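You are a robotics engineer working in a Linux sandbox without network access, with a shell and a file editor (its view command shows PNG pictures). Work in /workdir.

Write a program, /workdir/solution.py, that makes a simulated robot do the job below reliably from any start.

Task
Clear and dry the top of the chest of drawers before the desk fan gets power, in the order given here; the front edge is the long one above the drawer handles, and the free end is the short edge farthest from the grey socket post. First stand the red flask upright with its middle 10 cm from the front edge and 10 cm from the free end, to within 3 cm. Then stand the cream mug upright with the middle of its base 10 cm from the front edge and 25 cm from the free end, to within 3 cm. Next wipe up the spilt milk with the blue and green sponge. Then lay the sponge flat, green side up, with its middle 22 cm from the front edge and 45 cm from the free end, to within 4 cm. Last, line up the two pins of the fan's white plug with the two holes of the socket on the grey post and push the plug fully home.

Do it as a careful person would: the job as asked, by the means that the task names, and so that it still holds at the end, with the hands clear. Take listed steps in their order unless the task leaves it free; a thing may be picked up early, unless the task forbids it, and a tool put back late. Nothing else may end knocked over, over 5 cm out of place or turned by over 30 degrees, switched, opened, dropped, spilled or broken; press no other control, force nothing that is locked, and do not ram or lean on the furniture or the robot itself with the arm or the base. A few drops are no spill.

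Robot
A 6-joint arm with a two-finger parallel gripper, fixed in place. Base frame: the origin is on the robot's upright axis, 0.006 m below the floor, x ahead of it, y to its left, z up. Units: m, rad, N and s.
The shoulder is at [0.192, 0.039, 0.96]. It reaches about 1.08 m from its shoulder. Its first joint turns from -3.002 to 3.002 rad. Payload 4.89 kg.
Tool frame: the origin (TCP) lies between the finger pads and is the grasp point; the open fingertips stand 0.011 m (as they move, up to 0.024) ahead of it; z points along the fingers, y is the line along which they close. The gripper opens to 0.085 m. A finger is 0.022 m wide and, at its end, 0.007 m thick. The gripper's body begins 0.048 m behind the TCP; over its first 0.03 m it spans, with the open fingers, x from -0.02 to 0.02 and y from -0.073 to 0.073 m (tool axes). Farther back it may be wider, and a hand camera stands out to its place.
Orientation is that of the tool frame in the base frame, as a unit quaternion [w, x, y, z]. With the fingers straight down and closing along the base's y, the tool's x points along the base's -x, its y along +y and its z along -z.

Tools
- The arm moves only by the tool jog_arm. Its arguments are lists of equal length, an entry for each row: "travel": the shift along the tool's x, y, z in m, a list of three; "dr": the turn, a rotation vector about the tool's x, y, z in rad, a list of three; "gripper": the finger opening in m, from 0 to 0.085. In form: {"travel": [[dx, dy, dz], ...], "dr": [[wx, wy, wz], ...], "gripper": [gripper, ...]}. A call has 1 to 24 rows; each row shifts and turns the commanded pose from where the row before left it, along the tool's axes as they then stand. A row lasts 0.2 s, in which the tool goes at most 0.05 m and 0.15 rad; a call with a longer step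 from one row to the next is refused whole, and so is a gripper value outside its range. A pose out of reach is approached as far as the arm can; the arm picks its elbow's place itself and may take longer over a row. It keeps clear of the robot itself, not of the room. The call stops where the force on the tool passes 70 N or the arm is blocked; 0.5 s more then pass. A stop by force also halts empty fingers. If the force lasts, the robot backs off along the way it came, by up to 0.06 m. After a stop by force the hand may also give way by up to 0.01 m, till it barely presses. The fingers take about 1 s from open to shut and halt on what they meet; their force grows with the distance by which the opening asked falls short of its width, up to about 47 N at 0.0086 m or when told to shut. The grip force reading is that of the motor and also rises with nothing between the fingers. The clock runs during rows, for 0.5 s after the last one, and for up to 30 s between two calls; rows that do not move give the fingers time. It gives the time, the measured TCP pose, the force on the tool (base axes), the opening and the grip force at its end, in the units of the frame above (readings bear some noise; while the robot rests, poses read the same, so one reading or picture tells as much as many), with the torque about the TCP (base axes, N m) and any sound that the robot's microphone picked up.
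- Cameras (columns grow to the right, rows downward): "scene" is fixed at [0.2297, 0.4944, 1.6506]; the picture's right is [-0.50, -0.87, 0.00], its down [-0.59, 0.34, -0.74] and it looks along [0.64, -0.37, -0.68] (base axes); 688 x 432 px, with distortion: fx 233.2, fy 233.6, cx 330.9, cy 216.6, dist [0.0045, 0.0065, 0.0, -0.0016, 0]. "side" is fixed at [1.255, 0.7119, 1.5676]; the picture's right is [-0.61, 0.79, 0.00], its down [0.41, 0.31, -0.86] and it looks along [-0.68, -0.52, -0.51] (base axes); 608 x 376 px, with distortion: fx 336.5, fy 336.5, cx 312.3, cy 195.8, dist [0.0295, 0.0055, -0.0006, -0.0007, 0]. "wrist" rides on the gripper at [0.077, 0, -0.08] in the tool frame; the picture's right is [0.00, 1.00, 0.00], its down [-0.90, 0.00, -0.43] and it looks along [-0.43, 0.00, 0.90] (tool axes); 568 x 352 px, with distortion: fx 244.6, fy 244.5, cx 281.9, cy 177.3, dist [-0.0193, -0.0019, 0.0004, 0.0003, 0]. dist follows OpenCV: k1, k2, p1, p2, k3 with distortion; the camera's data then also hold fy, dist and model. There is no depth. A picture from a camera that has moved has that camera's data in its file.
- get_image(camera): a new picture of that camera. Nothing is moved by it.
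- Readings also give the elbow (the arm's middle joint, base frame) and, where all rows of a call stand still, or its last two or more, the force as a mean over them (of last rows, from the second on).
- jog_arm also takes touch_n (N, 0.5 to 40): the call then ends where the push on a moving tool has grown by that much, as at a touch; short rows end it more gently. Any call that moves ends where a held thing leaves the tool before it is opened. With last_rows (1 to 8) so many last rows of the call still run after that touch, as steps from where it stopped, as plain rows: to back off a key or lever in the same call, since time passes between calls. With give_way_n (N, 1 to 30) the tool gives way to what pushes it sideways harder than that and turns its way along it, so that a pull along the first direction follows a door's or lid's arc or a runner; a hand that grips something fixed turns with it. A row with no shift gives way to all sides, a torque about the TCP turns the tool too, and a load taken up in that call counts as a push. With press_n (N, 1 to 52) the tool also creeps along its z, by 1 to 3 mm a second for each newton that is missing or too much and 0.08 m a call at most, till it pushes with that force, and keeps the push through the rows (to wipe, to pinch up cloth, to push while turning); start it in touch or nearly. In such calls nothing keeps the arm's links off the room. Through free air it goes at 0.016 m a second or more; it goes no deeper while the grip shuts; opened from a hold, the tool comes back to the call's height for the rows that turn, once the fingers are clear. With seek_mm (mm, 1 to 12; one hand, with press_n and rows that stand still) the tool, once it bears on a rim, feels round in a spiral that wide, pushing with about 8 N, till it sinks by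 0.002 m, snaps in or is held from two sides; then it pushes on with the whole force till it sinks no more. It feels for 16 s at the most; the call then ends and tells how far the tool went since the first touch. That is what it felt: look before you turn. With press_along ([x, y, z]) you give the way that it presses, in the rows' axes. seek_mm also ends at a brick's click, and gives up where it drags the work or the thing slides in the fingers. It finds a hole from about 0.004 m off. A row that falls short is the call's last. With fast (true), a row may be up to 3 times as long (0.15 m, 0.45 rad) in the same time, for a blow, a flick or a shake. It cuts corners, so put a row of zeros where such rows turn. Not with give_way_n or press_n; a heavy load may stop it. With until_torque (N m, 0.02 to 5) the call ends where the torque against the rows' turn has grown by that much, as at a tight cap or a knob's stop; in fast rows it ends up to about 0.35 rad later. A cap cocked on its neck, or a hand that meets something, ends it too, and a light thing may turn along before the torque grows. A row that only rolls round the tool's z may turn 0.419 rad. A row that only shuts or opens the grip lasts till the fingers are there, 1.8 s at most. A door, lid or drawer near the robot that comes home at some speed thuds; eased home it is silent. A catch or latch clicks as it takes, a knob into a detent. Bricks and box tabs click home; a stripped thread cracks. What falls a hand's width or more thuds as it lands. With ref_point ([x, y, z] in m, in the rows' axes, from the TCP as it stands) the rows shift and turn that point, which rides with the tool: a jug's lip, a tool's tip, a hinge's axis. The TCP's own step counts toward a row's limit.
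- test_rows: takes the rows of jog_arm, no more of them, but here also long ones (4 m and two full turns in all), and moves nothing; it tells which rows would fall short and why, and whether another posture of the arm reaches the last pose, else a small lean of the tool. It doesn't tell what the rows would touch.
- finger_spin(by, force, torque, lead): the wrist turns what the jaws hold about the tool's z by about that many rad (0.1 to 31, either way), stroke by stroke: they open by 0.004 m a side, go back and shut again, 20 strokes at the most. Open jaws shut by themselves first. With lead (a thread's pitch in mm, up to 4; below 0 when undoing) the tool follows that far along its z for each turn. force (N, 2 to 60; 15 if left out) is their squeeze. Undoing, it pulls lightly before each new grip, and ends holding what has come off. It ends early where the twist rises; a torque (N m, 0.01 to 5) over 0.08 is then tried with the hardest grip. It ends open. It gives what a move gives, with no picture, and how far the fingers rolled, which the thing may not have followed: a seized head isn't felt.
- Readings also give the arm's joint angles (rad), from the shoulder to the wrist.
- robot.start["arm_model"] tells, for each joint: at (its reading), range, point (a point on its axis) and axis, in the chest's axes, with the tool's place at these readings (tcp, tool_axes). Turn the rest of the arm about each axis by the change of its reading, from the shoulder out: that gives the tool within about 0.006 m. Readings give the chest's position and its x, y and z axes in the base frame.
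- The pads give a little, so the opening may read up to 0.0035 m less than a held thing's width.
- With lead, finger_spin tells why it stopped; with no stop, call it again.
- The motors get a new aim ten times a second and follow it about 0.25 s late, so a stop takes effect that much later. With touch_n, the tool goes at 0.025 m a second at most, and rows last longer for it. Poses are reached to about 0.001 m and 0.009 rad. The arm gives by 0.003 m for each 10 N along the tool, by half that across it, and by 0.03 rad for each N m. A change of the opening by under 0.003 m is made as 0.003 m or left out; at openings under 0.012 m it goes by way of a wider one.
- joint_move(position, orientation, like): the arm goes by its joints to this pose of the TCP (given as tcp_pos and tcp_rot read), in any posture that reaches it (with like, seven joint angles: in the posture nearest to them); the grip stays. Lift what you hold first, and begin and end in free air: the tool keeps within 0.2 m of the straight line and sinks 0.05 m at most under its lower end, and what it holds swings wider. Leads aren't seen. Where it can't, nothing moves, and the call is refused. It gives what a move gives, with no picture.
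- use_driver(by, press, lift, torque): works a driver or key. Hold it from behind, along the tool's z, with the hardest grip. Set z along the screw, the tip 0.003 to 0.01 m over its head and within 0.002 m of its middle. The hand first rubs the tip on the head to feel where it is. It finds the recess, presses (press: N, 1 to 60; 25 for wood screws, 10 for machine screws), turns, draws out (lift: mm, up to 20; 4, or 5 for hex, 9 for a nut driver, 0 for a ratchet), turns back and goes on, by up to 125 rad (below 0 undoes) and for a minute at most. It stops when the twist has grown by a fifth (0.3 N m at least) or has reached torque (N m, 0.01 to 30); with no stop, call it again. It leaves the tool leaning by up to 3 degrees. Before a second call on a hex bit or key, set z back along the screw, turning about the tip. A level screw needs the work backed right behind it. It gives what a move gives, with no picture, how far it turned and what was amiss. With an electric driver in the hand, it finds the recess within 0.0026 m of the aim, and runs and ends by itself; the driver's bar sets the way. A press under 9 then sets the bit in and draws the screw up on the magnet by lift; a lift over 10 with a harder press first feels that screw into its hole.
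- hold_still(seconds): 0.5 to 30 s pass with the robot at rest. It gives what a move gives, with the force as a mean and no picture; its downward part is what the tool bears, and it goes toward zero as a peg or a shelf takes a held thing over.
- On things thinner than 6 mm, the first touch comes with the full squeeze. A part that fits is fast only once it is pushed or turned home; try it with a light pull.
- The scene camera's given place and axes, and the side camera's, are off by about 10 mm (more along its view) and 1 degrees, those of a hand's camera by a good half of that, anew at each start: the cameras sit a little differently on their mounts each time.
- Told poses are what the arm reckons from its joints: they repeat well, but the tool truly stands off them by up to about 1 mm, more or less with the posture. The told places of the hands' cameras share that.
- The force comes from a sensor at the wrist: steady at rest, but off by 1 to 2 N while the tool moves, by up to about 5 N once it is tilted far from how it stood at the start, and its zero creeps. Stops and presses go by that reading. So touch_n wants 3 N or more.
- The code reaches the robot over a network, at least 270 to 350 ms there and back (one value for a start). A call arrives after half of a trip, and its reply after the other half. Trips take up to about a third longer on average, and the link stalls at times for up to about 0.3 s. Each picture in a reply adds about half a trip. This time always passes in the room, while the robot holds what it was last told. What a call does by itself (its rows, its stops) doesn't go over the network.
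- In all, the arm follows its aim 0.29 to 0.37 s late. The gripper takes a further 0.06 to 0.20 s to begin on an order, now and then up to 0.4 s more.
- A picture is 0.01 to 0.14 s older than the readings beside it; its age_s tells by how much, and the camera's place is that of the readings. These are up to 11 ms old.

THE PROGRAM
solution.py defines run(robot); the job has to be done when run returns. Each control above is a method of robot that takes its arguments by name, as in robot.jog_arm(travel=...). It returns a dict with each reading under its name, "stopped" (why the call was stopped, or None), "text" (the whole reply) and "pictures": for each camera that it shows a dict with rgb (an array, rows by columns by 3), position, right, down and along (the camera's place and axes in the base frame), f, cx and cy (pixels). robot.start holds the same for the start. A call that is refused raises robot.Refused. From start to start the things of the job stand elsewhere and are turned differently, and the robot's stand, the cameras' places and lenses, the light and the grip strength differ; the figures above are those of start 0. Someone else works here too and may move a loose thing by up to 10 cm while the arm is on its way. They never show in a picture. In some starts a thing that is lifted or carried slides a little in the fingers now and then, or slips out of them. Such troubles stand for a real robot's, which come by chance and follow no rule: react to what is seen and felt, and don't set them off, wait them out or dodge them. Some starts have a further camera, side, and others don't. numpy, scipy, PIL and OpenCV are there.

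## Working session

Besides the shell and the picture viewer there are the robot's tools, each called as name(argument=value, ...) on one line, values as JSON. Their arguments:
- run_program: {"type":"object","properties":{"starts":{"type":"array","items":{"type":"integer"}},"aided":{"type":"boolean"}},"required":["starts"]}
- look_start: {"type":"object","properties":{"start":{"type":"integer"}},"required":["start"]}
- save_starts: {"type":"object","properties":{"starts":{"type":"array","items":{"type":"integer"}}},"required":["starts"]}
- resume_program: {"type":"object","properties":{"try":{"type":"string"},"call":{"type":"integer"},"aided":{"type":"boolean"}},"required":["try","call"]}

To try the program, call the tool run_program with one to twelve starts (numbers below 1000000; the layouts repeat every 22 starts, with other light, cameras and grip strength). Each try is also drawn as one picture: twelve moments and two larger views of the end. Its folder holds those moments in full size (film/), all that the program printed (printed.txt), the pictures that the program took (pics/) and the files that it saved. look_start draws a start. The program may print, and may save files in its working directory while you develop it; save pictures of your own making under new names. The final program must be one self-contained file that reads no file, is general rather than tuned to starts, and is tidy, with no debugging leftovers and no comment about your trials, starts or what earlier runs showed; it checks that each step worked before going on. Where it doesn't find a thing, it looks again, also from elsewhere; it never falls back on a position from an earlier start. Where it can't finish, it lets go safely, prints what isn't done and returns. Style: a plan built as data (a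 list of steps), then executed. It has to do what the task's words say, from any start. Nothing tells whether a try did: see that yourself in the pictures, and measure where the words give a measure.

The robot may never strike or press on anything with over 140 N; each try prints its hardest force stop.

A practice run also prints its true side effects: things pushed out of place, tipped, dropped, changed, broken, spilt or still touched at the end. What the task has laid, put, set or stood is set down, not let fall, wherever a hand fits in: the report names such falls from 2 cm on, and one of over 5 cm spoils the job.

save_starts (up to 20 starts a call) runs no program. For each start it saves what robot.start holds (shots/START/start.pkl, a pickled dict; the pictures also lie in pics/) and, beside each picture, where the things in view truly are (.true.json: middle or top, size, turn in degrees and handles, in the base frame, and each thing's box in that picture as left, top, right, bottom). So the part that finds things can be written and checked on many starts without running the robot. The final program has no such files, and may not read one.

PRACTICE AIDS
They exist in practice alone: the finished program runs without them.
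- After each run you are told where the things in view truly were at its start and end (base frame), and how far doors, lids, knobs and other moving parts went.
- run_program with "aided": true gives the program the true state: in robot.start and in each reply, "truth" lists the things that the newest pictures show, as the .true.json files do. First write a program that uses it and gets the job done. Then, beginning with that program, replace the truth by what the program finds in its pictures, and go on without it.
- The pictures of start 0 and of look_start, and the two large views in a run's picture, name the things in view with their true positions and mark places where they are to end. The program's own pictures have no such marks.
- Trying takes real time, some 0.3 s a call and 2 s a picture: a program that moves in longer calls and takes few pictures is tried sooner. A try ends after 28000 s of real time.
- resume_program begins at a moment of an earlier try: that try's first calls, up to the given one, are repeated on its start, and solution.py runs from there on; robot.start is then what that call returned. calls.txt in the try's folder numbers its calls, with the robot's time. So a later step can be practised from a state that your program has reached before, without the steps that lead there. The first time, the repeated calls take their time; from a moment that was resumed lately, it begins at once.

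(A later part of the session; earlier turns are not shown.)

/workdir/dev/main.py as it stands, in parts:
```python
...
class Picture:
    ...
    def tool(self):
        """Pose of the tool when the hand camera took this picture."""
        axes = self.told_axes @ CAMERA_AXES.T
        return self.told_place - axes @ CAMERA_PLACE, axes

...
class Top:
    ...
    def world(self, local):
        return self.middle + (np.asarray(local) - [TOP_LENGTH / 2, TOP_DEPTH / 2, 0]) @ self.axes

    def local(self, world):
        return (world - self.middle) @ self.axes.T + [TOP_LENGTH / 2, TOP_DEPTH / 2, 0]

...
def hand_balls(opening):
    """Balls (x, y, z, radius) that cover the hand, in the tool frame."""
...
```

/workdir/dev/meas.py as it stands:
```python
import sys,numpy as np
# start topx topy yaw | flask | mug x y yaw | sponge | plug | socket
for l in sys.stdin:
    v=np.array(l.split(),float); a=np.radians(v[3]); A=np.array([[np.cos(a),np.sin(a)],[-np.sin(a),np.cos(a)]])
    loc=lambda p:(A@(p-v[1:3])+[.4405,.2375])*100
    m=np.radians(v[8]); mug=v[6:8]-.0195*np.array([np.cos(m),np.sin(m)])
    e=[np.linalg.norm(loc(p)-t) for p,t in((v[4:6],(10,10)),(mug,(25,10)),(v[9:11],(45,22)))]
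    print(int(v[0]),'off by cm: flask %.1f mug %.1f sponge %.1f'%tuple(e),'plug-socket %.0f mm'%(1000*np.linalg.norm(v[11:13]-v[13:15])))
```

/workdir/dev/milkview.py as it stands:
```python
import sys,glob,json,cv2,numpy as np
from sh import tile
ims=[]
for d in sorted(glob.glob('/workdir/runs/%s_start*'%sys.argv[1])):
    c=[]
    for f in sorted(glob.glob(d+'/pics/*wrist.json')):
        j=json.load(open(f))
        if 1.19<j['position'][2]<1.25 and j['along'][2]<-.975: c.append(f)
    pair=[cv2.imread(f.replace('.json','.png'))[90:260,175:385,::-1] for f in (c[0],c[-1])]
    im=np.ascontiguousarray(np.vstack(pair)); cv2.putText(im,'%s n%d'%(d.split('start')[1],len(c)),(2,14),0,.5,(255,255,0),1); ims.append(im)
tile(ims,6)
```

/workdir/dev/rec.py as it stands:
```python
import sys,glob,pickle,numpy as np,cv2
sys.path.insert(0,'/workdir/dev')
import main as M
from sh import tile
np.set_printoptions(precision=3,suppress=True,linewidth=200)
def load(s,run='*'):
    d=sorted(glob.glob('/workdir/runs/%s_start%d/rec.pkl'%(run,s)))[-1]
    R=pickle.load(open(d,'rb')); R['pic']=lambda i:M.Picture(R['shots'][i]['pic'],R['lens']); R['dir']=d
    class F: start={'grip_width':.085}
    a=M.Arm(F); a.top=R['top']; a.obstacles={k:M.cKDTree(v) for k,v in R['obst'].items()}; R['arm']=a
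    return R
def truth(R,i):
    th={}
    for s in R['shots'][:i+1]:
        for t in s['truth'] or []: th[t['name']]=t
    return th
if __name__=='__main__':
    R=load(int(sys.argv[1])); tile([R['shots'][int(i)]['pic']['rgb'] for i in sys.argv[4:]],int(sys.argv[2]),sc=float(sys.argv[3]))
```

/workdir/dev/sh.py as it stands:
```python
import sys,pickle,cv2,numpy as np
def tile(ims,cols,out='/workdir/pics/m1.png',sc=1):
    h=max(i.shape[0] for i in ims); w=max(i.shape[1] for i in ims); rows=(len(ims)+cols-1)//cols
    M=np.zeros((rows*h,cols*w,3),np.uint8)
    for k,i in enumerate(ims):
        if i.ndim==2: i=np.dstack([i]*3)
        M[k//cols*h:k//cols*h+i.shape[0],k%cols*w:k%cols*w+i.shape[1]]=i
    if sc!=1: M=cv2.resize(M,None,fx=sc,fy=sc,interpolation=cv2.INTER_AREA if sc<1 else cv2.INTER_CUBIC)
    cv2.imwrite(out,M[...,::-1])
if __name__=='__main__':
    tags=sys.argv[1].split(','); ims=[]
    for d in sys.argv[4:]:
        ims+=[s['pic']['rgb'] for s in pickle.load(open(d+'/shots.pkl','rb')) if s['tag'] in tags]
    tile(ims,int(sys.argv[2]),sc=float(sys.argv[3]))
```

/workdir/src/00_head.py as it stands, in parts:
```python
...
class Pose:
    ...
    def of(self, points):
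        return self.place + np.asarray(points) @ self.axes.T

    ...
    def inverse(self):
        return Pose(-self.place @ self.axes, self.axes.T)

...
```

run_program(starts=[111,112,113,114,115,116,117,118,119,120,121], aided=false)

```text
start 111: the program ran to its end; ended at 547 s after 237 calls; force stops 0; side effects: none; picture: runs/030_start111/film.png
truly, at the start (base frame, m): vacuum flask middle [0.628, 0.11, 1.05], turned -61.0 degrees; chest top top [0.619, -0.129, 0.924], turned -95.0 degrees; mug middle [0.607, -0.178, 0.971], turned 175.0 degrees; sponge middle [0.629, -0.02, 0.94]; desk fan plug middle [0.423, -0.431, 0.944], turned -178.0 degrees; socket middle [0.419, -0.577, 1.054], turned 175.0 degrees; flask cup middle [0.628, 0.11, 1.155], turned -61.0 degrees; spray bottle trigger middle [0.742, 0.135, 1.149], turned to -0.0 degrees (shut 0.0, open 20.0)
truly, at the end (base frame, m): vacuum flask middle [0.51, 0.222, 1.05], turned -61.0 degrees; chest top top [0.619, -0.129, 0.924], turned -95.0 degrees; mug middle [0.48, 0.064, 0.971], turned -152.0 degrees; sponge middle [0.6, -0.14, 0.94]; desk fan plug middle [0.42, -0.563, 1.054], turned 175.0 degrees; socket middle [0.419, -0.577, 1.054], turned 175.0 degrees; desk fan cord middle [0.496, -0.484, 0.953]; desk fan middle [0.67, -0.399, 1.123], turned 105.0 degrees; desk fan vanes middle [0.71, -0.388, 1.189], turned to -0.0 degrees (shut 0.0, open 180.0); desk fan speed dial middle [0.738, -0.38, 0.971], turned to 0.0 degrees (shut 0.0, open 120.0)
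truly, parts that move: spray bottle trigger turns from 0 (shut) to 20 (open) degrees: -0 at the start, -0 to -0 on the way, -0 at the end; desk fan vanes turns from 0 (shut) to 180 (open) degrees: -0 at the start, -0 to -0 on the way, -0 at the end; desk fan speed dial turns from 0 (shut) to 120 (open) degrees: 0 at the start, 0 to 0 on the way, 0 at the end; top chest drawer slides from 0 (shut) to 381 (open) mm: -0 at the start, -0 to -0 on the way, -0 at the end; second chest drawer slides from 0 (shut) to 381 (open) mm: 0 at the start, 0 to 0 on the way, 0 at the end
Setback in trying to stand the mug at its spot: the mug has slipped in the fingers
All done.

start 112: the program ran to its end; ended at 440 s after 189 calls; force stops 0; side effects: none; picture: runs/030_start112/film.png
truly, at the start (base frame, m): vacuum flask middle [0.583, 0.057, 1.049], turned 69.0 degrees; chest top top [0.706, 0.016, 0.922], turned -84.0 degrees; mug middle [0.55, -0.166, 0.97], turned -174.0 degrees; sponge middle [0.89, 0.032, 0.938]; desk fan plug middle [0.595, -0.349, 0.944], turned -179.0 degrees; socket middle [0.595, -0.462, 1.052], turned -174.0 degrees; flask cup middle [0.583, 0.057, 1.154], turned 69.0 degrees
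truly, at the end (base frame, m): vacuum flask middle [0.532, 0.339, 1.049], turned 100.0 degrees; chest top top [0.706, 0.016, 0.922], turned -84.0 degrees; mug middle [0.536, 0.18, 0.97], turned -140.0 degrees; sponge middle [0.688, 0.006, 0.938]; desk fan plug middle [0.594, -0.448, 1.052], turned -175.0 degrees; socket middle [0.595, -0.462, 1.052], turned -174.0 degrees; desk fan cord middle [0.638, -0.343, 0.976]; desk fan middle [0.807, -0.239, 1.122], turned 116.0 degrees; desk fan vanes middle [0.845, -0.221, 1.187], turned to -0.0 degrees (shut 0.0, open 180.0); desk fan speed dial middle [0.87, -0.208, 0.969], turned to 0.0 degrees (shut 0.0, open 120.0)
truly, parts that move: desk fan vanes turns from 0 (shut) to 180 (open) degrees: -0 at the start, -0 to -0 on the way, -0 at the end; spray bottle trigger turns from 0 (shut) to 20 (open) degrees: -0 at the start, -0 to -0 on the way, -0 at the end; desk fan speed dial turns from 0 (shut) to 120 (open) degrees: 0 at the start, 0 to 0 on the way, 0 at the end; top chest drawer slides from 0 (shut) to 381 (open) mm: -0 at the start, -0 to -0 on the way, -0 at the end; second chest drawer slides from 0 (shut) to 381 (open) mm: 0 at the start, 0 to 0 on the way, 0 at the end
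All done.

start 113: the program ran to its end; ended at 469 s after 211 calls; force stops 0; side effects: none; picture: runs/030_start113/film.png
truly, at the start (base frame, m): vacuum flask middle [0.525, 0.126, 1.046], turned -129.0 degrees; chest top top [0.685, -0.065, 0.92], turned -96.0 degrees; mug middle [0.508, -0.243, 0.967], turned 174.0 degrees; sponge middle [0.743, -0.077, 0.936]; desk fan plug middle [0.482, -0.383, 0.938], turned -152.0 degrees; socket middle [0.476, -0.509, 1.05], turned 174.0 degrees; flask cup middle [0.525, 0.126, 1.152], turned -129.0 degrees; desk fan vanes middle [0.771, -0.326, 1.185], turned to -0.0 degrees (shut 0.0, open 180.0); desk fan cord middle [0.514, -0.337, 0.953]; desk fan middle [0.731, -0.336, 1.119], turned 104.0 degrees
truly, at the end (base frame, m): vacuum flask middle [0.583, 0.286, 1.046], turned -99.0 degrees; chest top top [0.685, -0.065, 0.92], turned -96.0 degrees; mug middle [0.552, 0.13, 0.967], turned -154.0 degrees; sponge middle [0.664, -0.074, 0.936]; desk fan plug middle [0.477, -0.495, 1.05], turned 174.0 degrees; socket middle [0.476, -0.509, 1.05], turned 174.0 degrees; desk fan cord middle [0.536, -0.398, 0.978]; desk fan vanes middle [0.771, -0.326, 1.185], turned to -0.0 degrees (shut 0.0, open 180.0); desk fan middle [0.731, -0.336, 1.119], turned 104.0 degrees
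truly, parts that move: desk fan vanes turns from 0 (shut) to 180 (open) degrees: -0 at the start, -0 to -0 on the way, -0 at the end; spray bottle trigger turns from 0 (shut) to 20 (open) degrees: -0 at the start, -0 to -0 on the way, -0 at the end; desk fan speed dial turns from 0 (shut) to 120 (open) degrees: 0 at the start, 0 to 0 on the way, 0 at the end; top chest drawer slides from 0 (shut) to 381 (open) mm: -0 at the start, -0 to -0 on the way, -0 at the end; second chest drawer slides from 0 (shut) to 381 (open) mm: 0 at the start, 0 to 0 on the way, 0 at the end
Setback in trying to stand the flask at its spot: the flask has slipped in the fingers
Setback in trying to stand the mug at its spot: the mug has slipped in the fingers
All done.

start 114: the program ran to its end; ended at 447 s after 193 calls; force stops 0; side effects: none; picture: runs/030_start114/film.png
truly, at the start (base frame, m): vacuum flask middle [0.492, 0.25, 1.046], turned -151.0 degrees; chest top top [0.623, -0.006, 0.92], turned -84.0 degrees; mug middle [0.467, -0.19, 0.967], turned -174.0 degrees; sponge middle [0.729, 0.077, 0.936]; desk fan plug middle [0.476, -0.404, 0.939], turned 10.0 degrees; socket middle [0.509, -0.483, 1.05], turned -174.0 degrees; flask cup middle [0.492, 0.25, 1.152], turned -151.0 degrees; spray bottle trigger middle [0.696, 0.276, 1.145], turned to -0.0 degrees (shut 0.0, open 20.0)
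truly, at the end (base frame, m): vacuum flask middle [0.451, 0.32, 1.046], turned -151.0 degrees; chest top top [0.623, -0.006, 0.92], turned -84.0 degrees; mug middle [0.458, 0.153, 0.967], turned -113.0 degrees; sponge middle [0.605, -0.019, 0.936]; desk fan plug middle [0.507, -0.47, 1.05], turned -174.0 degrees; socket middle [0.509, -0.483, 1.05], turned -174.0 degrees; desk fan cord middle [0.568, -0.386, 0.941]; desk fan middle [0.723, -0.262, 1.119], turned 116.0 degrees; desk fan vanes middle [0.76, -0.244, 1.185], turned to -0.0 degrees (shut 0.0, open 180.0); desk fan speed dial middle [0.786, -0.231, 0.967], turned to 0.0 degrees (shut 0.0, open 120.0)
truly, parts that move: spray bottle trigger turns from 0 (shut) to 20 (open) degrees: -0 at the start, -0 to -0 on the way, -0 at the end; desk fan vanes turns from 0 (shut) to 180 (open) degrees: -0 at the start, -0 to -0 on the way, -0 at the end; desk fan speed dial turns from 0 (shut) to 120 (open) degrees: 0 at the start, 0 to 0 on the way, 0 at the end; top chest drawer slides from 0 (shut) to 381 (open) mm: -0 at the start, -0 to -0 on the way, -0 at the end; second chest drawer slides from 0 (shut) to 381 (open) mm: 0 at the start, 0 to 0 on the way, 0 at the end
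All done.

start 115: the program ran to its end; ended at 456 s after 197 calls; force stops 0; side effects: none; picture: runs/030_start115/film.png
truly, at the start (base frame, m): vacuum flask middle [0.566, 0.009, 1.042], turned -51.0 degrees; chest top top [0.672, -0.151, 0.916], turned -96.0 degrees; mug middle [0.468, -0.318, 0.963], turned 174.0 degrees; sponge middle [0.694, -0.133, 0.932]; desk fan plug middle [0.44, -0.422, 0.935], turned -45.0 degrees; socket middle [0.463, -0.595, 1.046], turned 174.0 degrees
truly, at the end (base frame, m): vacuum flask middle [0.567, 0.203, 1.042], turned -21.0 degrees; mug middle [0.537, 0.046, 0.963], turned -153.0 degrees; sponge middle [0.654, -0.156, 0.932]; desk fan plug middle [0.465, -0.582, 1.046], turned 173.0 degrees; socket middle [0.463, -0.595, 1.046], turned 174.0 degrees; desk fan cord middle [0.555, -0.511, 0.954]; desk fan middle [0.718, -0.422, 1.115], turned 104.0 degrees; desk fan vanes middle [0.758, -0.412, 1.181], turned to -0.0 degrees (shut 0.0, open 180.0)
truly, parts that move: desk fan vanes turns from 0 (shut) to 180 (open) degrees: -0 at the start, -0 to -0 on the way, -0 at the end; spray bottle trigger turns from 0 (shut) to 20 (open) degrees: -0 at the start, -0 to -0 on the way, -0 at the end; desk fan speed dial turns from 0 (shut) to 120 (open) degrees: 0 at the start, 0 to 0 on the way, 0 at the end; top chest drawer slides from 0 (shut) to 381 (open) mm: -0 at the start, -0 to -0 on the way, -0 at the end; second chest drawer slides from 0 (shut) to 381 (open) mm: 0 at the start, 0 to 0 on the way, 0 at the end
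All done.

start 116: the program ran to its end; ended at 499 s after 225 calls; force stops 0; side effects: none; picture: runs/030_start116/film.png
truly, at the start (base frame, m): vacuum flask middle [0.584, 0.124, 1.054], turned -12.0 degrees; chest top top [0.68, -0.026, 0.928], turned -93.0 degrees; mug middle [0.487, -0.195, 0.975], turned 177.0 degrees; sponge middle [0.707, 0.02, 0.944]; desk fan plug middle [0.462, -0.308, 0.949], turned -70.0 degrees; socket middle [0.492, -0.479, 1.058], turned 177.0 degrees; flask cup middle [0.584, 0.124, 1.16], turned -12.0 degrees
truly, at the end (base frame, m): vacuum flask middle [0.562, 0.321, 1.054], turned 18.0 degrees; chest top top [0.68, -0.026, 0.928], turned -93.0 degrees; mug middle [0.537, 0.164, 0.975], turned -153.0 degrees; sponge middle [0.661, -0.033, 0.944]; desk fan plug middle [0.493, -0.465, 1.058], turned 176.0 degrees; socket middle [0.492, -0.479, 1.058], turned 177.0 degrees; desk fan cord middle [0.57, -0.37, 0.988]; desk fan middle [0.739, -0.295, 1.127], turned 107.0 degrees; desk fan vanes middle [0.778, -0.283, 1.193], turned to -0.0 degrees (shut 0.0, open 180.0); desk fan speed dial middle [0.806, -0.275, 0.975], turned to 0.0 degrees (shut 0.0, open 120.0)
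truly, parts that move: desk fan vanes turns from 0 (shut) to 180 (open) degrees: -0 at the start, -0 to -0 on the way, -0 at the end; spray bottle trigger turns from 0 (shut) to 20 (open) degrees: -0 at the start, -0 to -0 on the way, -0 at the end; desk fan speed dial turns from 0 (shut) to 120 (open) degrees: 0 at the start, 0 to 0 on the way, 0 at the end; top chest drawer slides from 0 (shut) to 381 (open) mm: -0 at the start, -0 to -0 on the way, -0 at the end; second chest drawer slides from 0 (shut) to 381 (open) mm: 0 at the start, 0 to 0 on the way, 0 at the end
All done.

start 117: the program ran to its end; ended at 520 s after 228 calls; force stops 0; side effects: none; picture: runs/030_start117/film.png
truly, at the start (base frame, m): vacuum flask middle [0.657, 0.129, 1.054], turned -87.0 degrees; chest top top [0.71, -0.005, 0.928], turned -85.0 degrees; mug middle [0.569, -0.211, 0.975], turned -175.0 degrees; sponge middle [0.844, -0.006, 0.944]; desk fan plug middle [0.623, -0.395, 0.949], turned 174.0 degrees; socket middle [0.588, -0.48, 1.058], turned -175.0 degrees; flask cup middle [0.657, 0.129, 1.16], turned -87.0 degrees
truly, at the end (base frame, m): vacuum flask middle [0.545, 0.322, 1.054], turned -57.0 degrees; chest top top [0.71, -0.005, 0.928], turned -85.0 degrees; mug middle [0.541, 0.163, 0.975], turned -145.0 degrees; sponge middle [0.691, -0.017, 0.944]; desk fan plug middle [0.587, -0.467, 1.058], turned -175.0 degrees; socket middle [0.588, -0.48, 1.058], turned -175.0 degrees; desk fan cord middle [0.6, -0.341, 0.974]; desk fan middle [0.806, -0.262, 1.127], turned 115.0 degrees; desk fan vanes middle [0.844, -0.245, 1.193], turned to -0.0 degrees (shut 0.0, open 180.0)
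truly, parts that move: desk fan vanes turns from 0 (shut) to 180 (open) degrees: -0 at the start, -0 to -0 on the way, -0 at the end; spray bottle trigger turns from 0 (shut) to 20 (open) degrees: -0 at the start, -0 to -0 on the way, -0 at the end; desk fan speed dial turns from 0 (shut) to 120 (open) degrees: 0 at the start, 0 to 0 on the way, 0 at the end; top chest drawer slides from 0 (shut) to 381 (open) mm: -0 at the start, -0 to -0 on the way, -0 at the end; second chest drawer slides from 0 (shut) to 381 (open) mm: 0 at the start, 0 to 0 on the way, 0 at the end
All done.

start 118: the program ran to its end; ended at 450 s after 198 calls; force stops 0; side effects: none; picture: runs/030_start118/film.png
truly, at the start (base frame, m): vacuum flask middle [0.583, 0.179, 1.054], turned 77.0 degrees; chest top top [0.659, 0.066, 0.928], turned -85.0 degrees; mug middle [0.482, -0.144, 0.975], turned -175.0 degrees; sponge middle [0.76, 0.178, 0.944]; desk fan plug middle [0.469, -0.241, 0.949], turned -127.0 degrees; socket middle [0.542, -0.41, 1.058], turned -175.0 degrees; flask cup middle [0.583, 0.179, 1.159], turned 77.0 degrees; spray bottle trigger middle [0.734, 0.347, 1.153], turned to -0.0 degrees (shut 0.0, open 20.0)
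truly, at the end (base frame, m): vacuum flask middle [0.489, 0.391, 1.054], turned 107.0 degrees; chest top top [0.659, 0.066, 0.928], turned -85.0 degrees; mug middle [0.497, 0.225, 0.975], turned -112.0 degrees; sponge middle [0.644, 0.053, 0.944]; desk fan plug middle [0.541, -0.397, 1.057], turned -175.0 degrees; socket middle [0.542, -0.41, 1.058], turned -175.0 degrees; desk fan cord middle [0.601, -0.31, 0.952]; desk fan middle [0.757, -0.191, 1.127], turned 115.0 degrees; desk fan vanes middle [0.795, -0.173, 1.193], turned to -0.0 degrees (shut 0.0, open 180.0); desk fan speed dial middle [0.821, -0.16, 0.975], turned to 0.0 degrees (shut 0.0, open 120.0)
truly, parts that move: spray bottle trigger turns from 0 (shut) to 20 (open) degrees: -0 at the start, -0 to -0 on the way, -0 at the end; desk fan vanes turns from 0 (shut) to 180 (open) degrees: -0 at the start, -0 to -0 on the way, -0 at the end; desk fan speed dial turns from 0 (shut) to 120 (open) degrees: 0 at the start, 0 to 0 on the way, 0 at the end; top chest drawer slides from 0 (shut) to 381 (open) mm: -0 at the start, -0 to -0 on the way, -0 at the end; second chest drawer slides from 0 (shut) to 381 (open) mm: 0 at the start, 0 to 0 on the way, 0 at the end
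All done.

start 119: the program ran to its end; ended at 484 s after 209 calls; force stops 0; side effects: none; picture: runs/030_start119/film.png
truly, at the start (base frame, m): vacuum flask middle [0.584, 0.326, 1.041], turned -179.0 degrees; chest top top [0.692, 0.066, 0.914], turned -84.0 degrees; mug middle [0.526, -0.119, 0.962], turned -174.0 degrees; sponge middle [0.742, 0.109, 0.93]; desk fan plug middle [0.583, -0.293, 0.933], turned -138.0 degrees; socket middle [0.583, -0.413, 1.044], turned -174.0 degrees
truly, at the end (base frame, m): vacuum flask middle [0.516, 0.392, 1.041], turned -180.0 degrees; chest top top [0.692, 0.066, 0.914], turned -84.0 degrees; mug middle [0.517, 0.23, 0.962], turned -143.0 degrees; sponge middle [0.674, 0.054, 0.93]; desk fan plug middle [0.581, -0.399, 1.044], turned -174.0 degrees; socket middle [0.583, -0.413, 1.044], turned -174.0 degrees; desk fan cord middle [0.619, -0.291, 0.97]; desk fan vanes middle [0.832, -0.171, 1.179], turned to -0.0 degrees (shut 0.0, open 180.0); desk fan middle [0.794, -0.189, 1.114], turned 116.0 degrees
truly, parts that move: desk fan vanes turns from 0 (shut) to 180 (open) degrees: -0 at the start, -0 to -0 on the way, -0 at the end; spray bottle trigger turns from 0 (shut) to 20 (open) degrees: -0 at the start, -0 to -0 on the way, -0 at the end; desk fan speed dial turns from 0 (shut) to 120 (open) degrees: 0 at the start, 0 to 0 on the way, 0 at the end; top chest drawer slides from 0 (shut) to 381 (open) mm: -0 at the start, -0 to -0 on the way, -0 at the end; second chest drawer slides from 0 (shut) to 381 (open) mm: 0 at the start, 0 to 0 on the way, 0 at the end
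Setback in trying to stand the flask at its spot: the flask has slipped in the fingers
All done.

start 120: the program ran to its end; ended at 624 s after 265 calls; force stops 0; side effects: none; picture: runs/030_start120/film.png
truly, at the start (base frame, m): vacuum flask middle [0.271, 0.493, 1.053], turned 167.0 degrees; chest top top [0.512, 0.444, 0.927], turned -47.0 degrees; mug middle [0.49, 0.186, 0.974], turned -137.0 degrees; sponge middle [0.482, 0.482, 0.943]; desk fan plug middle [0.689, 0.036, 0.948], turned 151.0 degrees; socket middle [0.713, -0.004, 1.057], turned -137.0 degrees; flask cup middle [0.271, 0.493, 1.159], turned 167.0 degrees
truly, at the end (base frame, m): vacuum flask middle [0.176, 0.597, 1.053], turned 167.0 degrees; chest top top [0.512, 0.444, 0.927], turned -47.0 degrees; mug middle [0.275, 0.47, 0.974], turned -107.0 degrees; sponge middle [0.503, 0.424, 0.943]; desk fan plug middle [0.704, 0.006, 1.057], turned -137.0 degrees; socket middle [0.713, -0.004, 1.057], turned -137.0 degrees; desk fan cord middle [0.681, 0.11, 0.968]; desk fan middle [0.748, 0.302, 1.126], turned 153.0 degrees; desk fan vanes middle [0.766, 0.339, 1.192], turned to -0.0 degrees (shut 0.0, open 180.0); desk fan speed dial middle [0.779, 0.364, 0.974], turned to 0.0 degrees (shut 0.0, open 120.0)
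truly, parts that move: desk fan vanes turns from 0 (shut) to 180 (open) degrees: -0 at the start, -0 to -0 on the way, -0 at the end; spray bottle trigger turns from 0 (shut) to 20 (open) degrees: -0 at the start, -0 to -0 on the way, -0 at the end; desk fan speed dial turns from 0 (shut) to 120 (open) degrees: 0 at the start, 0 to 0 on the way, 0 at the end; top chest drawer slides from 0 (shut) to 381 (open) mm: -0 at the start, -0 to -0 on the way, -0 at the end; second chest drawer slides from 0 (shut) to 381 (open) mm: 0 at the start, 0 to 0 on the way, 0 at the end
Setback in trying to plug in the fan: the fingers met something on their way to the plug
Setback in trying to plug in the fan: the fingers met something on their way to the plug
All done.

start 121: the program ran to its end; ended at 432 s after 192 calls; force stops 0; side effects: none; picture: runs/030_start121/film.png
truly, at the start (base frame, m): vacuum flask middle [0.485, 0.169, 1.052], turned 95.0 degrees; chest top top [0.643, -0.086, 0.926], turned -93.0 degrees; mug middle [0.44, -0.244, 0.973], turned 177.0 degrees; sponge middle [0.751, -0.07, 0.942]; desk fan plug middle [0.439, -0.358, 0.947], turned 13.0 degrees; socket middle [0.459, -0.541, 1.056], turned 177.0 degrees; flask cup middle [0.485, 0.169, 1.157], turned 95.0 degrees
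truly, at the end (base frame, m): vacuum flask middle [0.522, 0.26, 1.052], turned 95.0 degrees; chest top top [0.643, -0.086, 0.926], turned -93.0 degrees; mug middle [0.504, 0.095, 0.973], turned -122.0 degrees; sponge middle [0.625, -0.097, 0.942]; desk fan plug middle [0.46, -0.528, 1.056], turned 177.0 degrees; socket middle [0.459, -0.541, 1.056], turned 177.0 degrees; desk fan cord middle [0.535, -0.453, 0.947]; desk fan middle [0.704, -0.354, 1.125], turned 107.0 degrees; desk fan vanes middle [0.744, -0.341, 1.191], turned to -0.0 degrees (shut 0.0, open 180.0); desk fan speed dial middle [0.771, -0.333, 0.973], turned to 0.0 degrees (shut 0.0, open 120.0)
truly, parts that move: spray bottle trigger turns from 0 (shut) to 20 (open) degrees: -0 at the start, -0 to -0 on the way, -0 at the end; desk fan vanes turns from 0 (shut) to 180 (open) degrees: -0 at the start, -0 to -0 on the way, -0 at the end; desk fan speed dial turns from 0 (shut) to 120 (open) degrees: 0 at the start, 0 to 0 on the way, 0 at the end; top chest drawer slides from 0 (shut) to 381 (open) mm: -0 at the start, -0 to -0 on the way, -0 at the end; second chest drawer slides from 0 (shut) to 381 (open) mm: 0 at the start, 0 to 0 on the way, 0 at the end
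All done.
```

```bash
cd /workdir && python3 dev/meas.py <<'E'
111 .619 -.129 -95 .51 .222 .48 .064 -152 .6 -.14 .42 -.563 .419 -.577
112 .706 .016 -84 .532 .339 .536 .18 -140 .688 .006 .594 -.448 .595 -.462
113 .685 -.065 -96 .583 .286 .552 .13 -154 .664 -.074 .477 -.495 .476 -.509
114 .623 -.006 -84 .451 .32 .458 .153 -113 .605 -.019 .507 -.47 .509 -.483
115 .672 -.151 -96 .567 .203 .537 .046 -153 .654 -.156 .465 -.582 .463 -.595
116 .68 -.026 -93 .562 .321 .537 .164 -153 .661 -.033 .493 -.465 .492 -.479
117 .71 -.005 -85 .545 .322 .541 .163 -145 .691 -.017 .587 -.467 .588 -.48
118 .659 .066 -85 .489 .391 .497 .225 -112 .644 .053 .541 -.397 .542 -.41
119 .692 .066 -84 .516 .392 .517 .23 -143 .674 .054 .581 -.399 .583 -.413
120 .512 .444 -47 .176 .597 .275 .47 -107 .503 .424 .704 .006 .713 -.004
121 .643 -.086 -93 .522 .26 .504 .095 -122 .625 -.097 .46 -.528 .459 -.541
E
cat > dev/yaws.py <<'E'
import glob,json,sys
out=[]
for d in sorted(glob.glob('/workdir/shots/*'),key=lambda d:int(d.split('/')[-1])):
    s=int(d.split('/')[-1]); T={}
    for f in glob.glob(d+'/**/*.true.json',recursive=True):
        j=json.load(open(f)); j=j if isinstance(j,list) else j.get('things',j)
        for t in j: T[t['name']]=t
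    t=T.get('chest top'); y=t and t.get('yaw',t.get('turn'))
    if t is None or abs(y+90)>10: out.append((s,s%22,y))
print(len(glob.glob('/workdir/shots/*')),out)
E
python3 dev/yaws.py; cd dev; python3 milkview.py 030
```

```text
111 off by cm: flask 0.2 mug 0.1 sponge 0.3 plug-socket 14 mm
112 off by cm: flask 0.2 mug 0.2 sponge 0.2 plug-socket 14 mm
113 off by cm: flask 0.2 mug 0.1 sponge 0.3 plug-socket 14 mm
114 off by cm: flask 0.2 mug 0.2 sponge 0.2 plug-socket 13 mm
115 off by cm: flask 0.4 mug 0.2 sponge 0.3 plug-socket 13 mm
116 off by cm: flask 0.2 mug 0.2 sponge 0.2 plug-socket 14 mm
117 off by cm: flask 0.2 mug 0.1 sponge 0.3 plug-socket 13 mm
118 off by cm: flask 0.4 mug 0.1 sponge 0.3 plug-socket 13 mm
119 off by cm: flask 0.4 mug 0.3 sponge 0.2 plug-socket 14 mm
120 off by cm: flask 0.4 mug 0.1 sponge 0.3 plug-socket 13 mm
121 off by cm: flask 0.2 mug 0.1 sponge 0.2 plug-socket 13 mm
40 [(10, 10, -47.0), (29, 7, None)]
```

View /workdir/pics/m1.png

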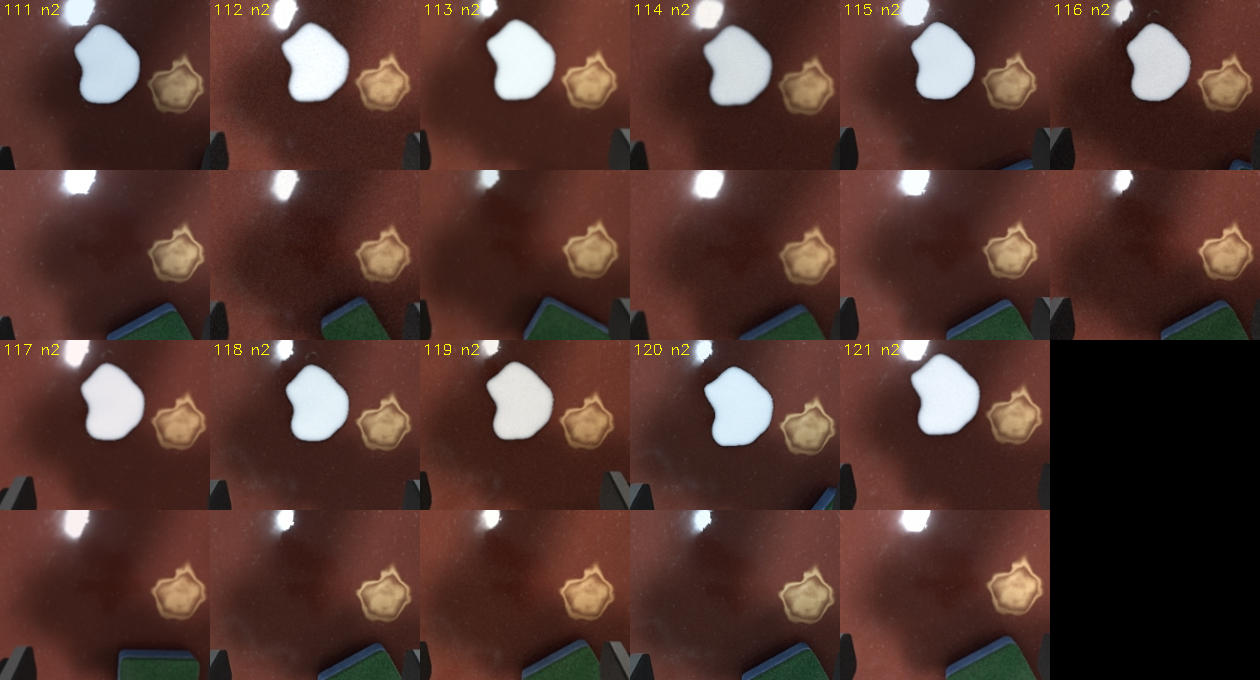

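save_starts(starts=[200,201,202,203,204,205,206,207,208,209,210,211,212,213,214,215,216,217,218,219])

```text
shots/200: start.pkl, pics/000_scene.true.json, pics/000_wrist.true.json, pics/000_side.true.json
shots/201: start.pkl, pics/000_scene.true.json, pics/000_wrist.true.json, pics/000_side.true.json
shots/202: start.pkl, pics/000_scene.true.json, pics/000_wrist.true.json, pics/000_side.true.json
shots/203: start.pkl, pics/000_scene.true.json, pics/000_wrist.true.json, pics/000_side.true.json
shots/204: start.pkl, pics/000_scene.true.json, pics/000_wrist.true.json, pics/000_side.true.json
shots/205: start.pkl, pics/000_scene.true.json, pics/000_wrist.true.json, pics/000_side.true.json
shots/206: start.pkl, pics/000_scene.true.json, pics/000_wrist.true.json, pics/000_side.true.json
shots/207: start.pkl, pics/000_scene.true.json, pics/000_wrist.true.json, pics/000_side.true.json
shots/208: start.pkl, pics/000_scene.true.json, pics/000_wrist.true.json, pics/000_side.true.json
shots/209: start.pkl, pics/000_scene.true.json, pics/000_wrist.true.json, pics/000_side.true.json
shots/210: start.pkl, pics/000_scene.true.json, pics/000_wrist.true.json, pics/000_side.true.json
shots/211: start.pkl, pics/000_scene.true.json, pics/000_wrist.true.json, pics/000_side.true.json
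shots/212: start.pkl, pics/000_scene.true.json, pics/000_wrist.true.json, pics/000_side.true.json
shots/213: start.pkl, pics/000_scene.true.json, pics/000_wrist.true.json, pics/000_side.true.json
shots/214: start.pkl, pics/000_scene.true.json, pics/000_wrist.true.json, pics/000_side.true.json
shots/215: start.pkl, pics/000_scene.true.json, pics/000_wrist.true.json, pics/000_side.true.json
shots/216: start.pkl, pics/000_scene.true.json, pics/000_wrist.true.json, pics/000_side.true.json
shots/217: start.pkl, pics/000_scene.true.json, pics/000_wrist.true.json, pics/000_side.true.json
shots/218: start.pkl, pics/000_scene.true.json, pics/000_wrist.true.json, pics/000_side.true.json
shots/219: start.pkl, pics/000_scene.true.json, pics/000_wrist.true.json, pics/000_side.true.json
```

```bash
cd /workdir/dev && python3 yaws.py; cat > touch.py <<'E'
from rec import *
import re
for s,run in ((32,'024'),(54,'028')):
    R=load(s,run); L=open(R['dir'].replace('rec.pkl','log.txt')).read().split('\n'); a=R['arm']; top=R['top']
    for i,l in enumerate(L):
        if 'take_plug t' in l and "'touch_n': 6" in l:
            k=int([x for x in L[:i] if 'PIC' in x][-1].split()[-1]); m=re.search(r't\d+ \[(.*?)\].* g (\S+)',l)
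            P=M.Pose(top.world(np.array(m[1].split(),float)),R['pic'](k).tool[1]); w=float(m[2]); B=M.hand_balls(w)
            d,j=a.obstacles['post'].query(P.of(B[:,:3])); b=np.argmin(d-B[:,3])
            low=top.local(P.of(B[:,:3])); g=np.hypot(np.minimum(low[:,1],0),np.maximum(low[:,2],0))-B[:,3]
            print(s,'TOUCH' if 'stopped' in l else 'free ','w',w,'post gap %.4f'%(d-B[:,3])[b],'at tool',P.inverse().of(a.obstacles['post'].data[j[b]]),'top',top.local(a.obstacles['post'].data[j[b]]),'| chest gap %.3f'%g.min(),B[np.argmin(g),:3])
E
python3 touch.py
```

```text
60 [(10, 10, -47.0), (29, 7, None)]
32 free  w 0.0547 post gap 0.0052 at tool [ 0.023  0.054 -0.044] top [0.893 0.034 0.087] | chest gap 0.018 [-0.007 -0.031  0.016]
32 TOUCH w 0.0547 post gap 0.0080 at tool [-0.026 -0.05  -0.031] top [0.893 0.034 0.087] | chest gap 0.020 [0.007 0.031 0.016]
32 free  w 0.0547 post gap 0.0036 at tool [ 0.022  0.054 -0.045] top [0.893 0.034 0.087] | chest gap 0.017 [-0.007 -0.031  0.016]
32 TOUCH w 0.0547 post gap 0.0082 at tool [-0.003 -0.069 -0.017] top [0.915 0.032 0.061] | chest gap 0.019 [0.007 0.031 0.016]
32 free  w 0.0527 post gap 0.0047 at tool [ 0.011 -0.061 -0.018] top [0.893 0.113 0.087] | chest gap 0.012 [-0.007  0.03   0.016]
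32 free  w 0.0459 post gap 0.0476 at tool [-0.026 -0.109 -0.042] top [0.893 0.034 0.087] | chest gap 0.018 [ 0.007 -0.027  0.017]
54 TOUCH w 0.0559 post gap 0.0041 at tool [-0.022 -0.052 -0.029] top [0.893 0.034 0.088] | chest gap 0.019 [0.007 0.032 0.016]
54 TOUCH w 0.0564 post gap 0.0049 at tool [ 0.022  0.052 -0.032] top [0.893 0.034 0.088] | chest gap 0.019 [-0.007 -0.032  0.015]
54 free  w 0.0524 post gap 0.0033 at tool [-0.005  0.061 -0.015] top [0.893 0.103 0.088] | chest gap 0.010 [ 0.007 -0.03   0.016]
54 free  w 0.0479 post gap 0.0135 at tool [-0.017  0.066 -0.015] top [0.893 0.069 0.088] | chest gap 0.003 [-0.007 -0.028  0.017]
54 free  w 0.0461 post gap 0.0479 at tool [-0.031 -0.106 -0.037] top [0.893 0.034 0.088] | chest gap 0.020 [ 0.007 -0.027  0.017]
```

```bash
cd /workdir && cmp solution.py dev/solution_v1.py && echo same && wc -l solution.py && python -c "import ast;ast.parse(open('solution.py').read());print('ok')" && grep -n -i -E "open\(|imwrite|pickle|truth|debug|start [0-9]|trial|earlier run|\.save" solution.py | head -20; grep -n "^import\|^from" solution.py; tail -90 solution.py
```

```text
same
1508 solution.py
ok
2:import contextlib
3:import itertools
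4:from dataclasses import dataclass
6:import cv2
7:import numpy as np
8:from scipy import ndimage
9:from scipy.optimize import least_squares
10:from scipy.spatial import cKDTree
11:from scipy.spatial.transform import Rotation
        arm = self.arm
        for _ in range(4):
            if self.take_plug():
                break
            self.park_plug()
        else:
            raise Setback("the plug can't be taken so that it fits the socket")
        self.bring_plug(self.seated(PIN_LENGTH + 0.025) @ self.hold)
        for search in (5, 10):
            arm.follow([self.seated(PIN_LENGTH + 0.01) @ self.hold], 0.01)
            self.check_plug_hold()
            arm.follow([self.seated(PIN_LENGTH + 0.004) @ self.hold], 0.01)
            arm.follow([self.seated(PIN_LENGTH - 0.008) @ self.hold], 0.002, touch_n=4)
            snapped = self.pin_depth() < PINS_CAUGHT and self.press(press_n=45, seek_mm=search)
            if not snapped and self.pin_depth() >= PINS_CAUGHT:
                snapped = self.press_home()
            if snapped or self.pin_depth() > 0.012:
                self.release_plug()
                return snapped
        raise Setback("the pins did not find the holes")

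    def push_plug_home(self):
        """Push on the plug's back with the shut fingers, till it snaps or is felt to be home."""
        arm, along = self.arm, self.top.along
        arm.grip(0.0)
        corner = arm.pose.of([np.copysign(0.011, along @ arm.pose.axes[:, 0]), 0, 0.024])
        home = arm.pose.moved(self.socket - along * PLUG[2] - corner)
        for _ in range(3):
            arm.follow([home.moved(-along * 0.025)], 0.015)
            if not arm.follow([home.moved(along * 0.005)], 0.003, touch_n=4):
                raise Setback("the plug has come out of the socket")
            gap = (home.place - arm.pose.place) @ along
            if self.press_home() or gap < 0.002:
                self.withdraw()
                return
        raise Setback("the plug does not go fully home")

    def plug_in(self):
        if not self.insert_plug():
            self.push_plug_home()
        picture = self.photograph()
        holes = find_holes(picture, self.top)
        if holes is not None and np.linalg.norm(holes.mean(axis=0) - picture.project(self.socket)) < 5:
            raise Setback("the plug has come out of the socket")


# ---------------------------------------------------------------- the plan

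@dataclass
class Step:
    aim: str
    action: callable
    arguments: tuple = ()
    tries: int = 6


PLAN = [
    Step("find the top of the chest", Job.find_top, tries=3),
    Step("find the socket post", Job.find_post, tries=2),
    Step("stand the flask at its spot", Job.put, (FLASK_THING,)),
    Step("stand the mug at its spot", Job.put, (MUG_THING,)),
    Step("find the milk", Job.find_spill, tries=2),
    Step("wipe up the milk", Job.wipe),
    Step("lay the sponge at its spot", Job.put, (SPONGE_THING,)),
    Step("see that all is still at its spot", Job.review, (FLASK_THING, MUG_THING, SPONGE_THING), tries=4),
    Step("plug in the fan", Job.plug_in, tries=8),
    Step("take the hand clear", Job.stand_clear, tries=2),
]


def attempt(job, step):
    """Try a step till it has worked, letting go safely after each setback."""
    for _ in range(step.tries):
        try:
            step.action(job, *step.arguments)
            return True
        except (Setback, job.robot.Refused) as trouble:
            print(f"Setback in trying to {step.aim}: {trouble}")
            with contextlib.suppress(Setback, job.robot.Refused):
                job.let_go()
    return False


def run(robot):
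    job = Job(robot)
    for number, step in enumerate(PLAN):
        if not attempt(job, step):
            print("Not done:", "; ".join(left.aim for left in PLAN[number:]))
            return
    print("All done.")
```

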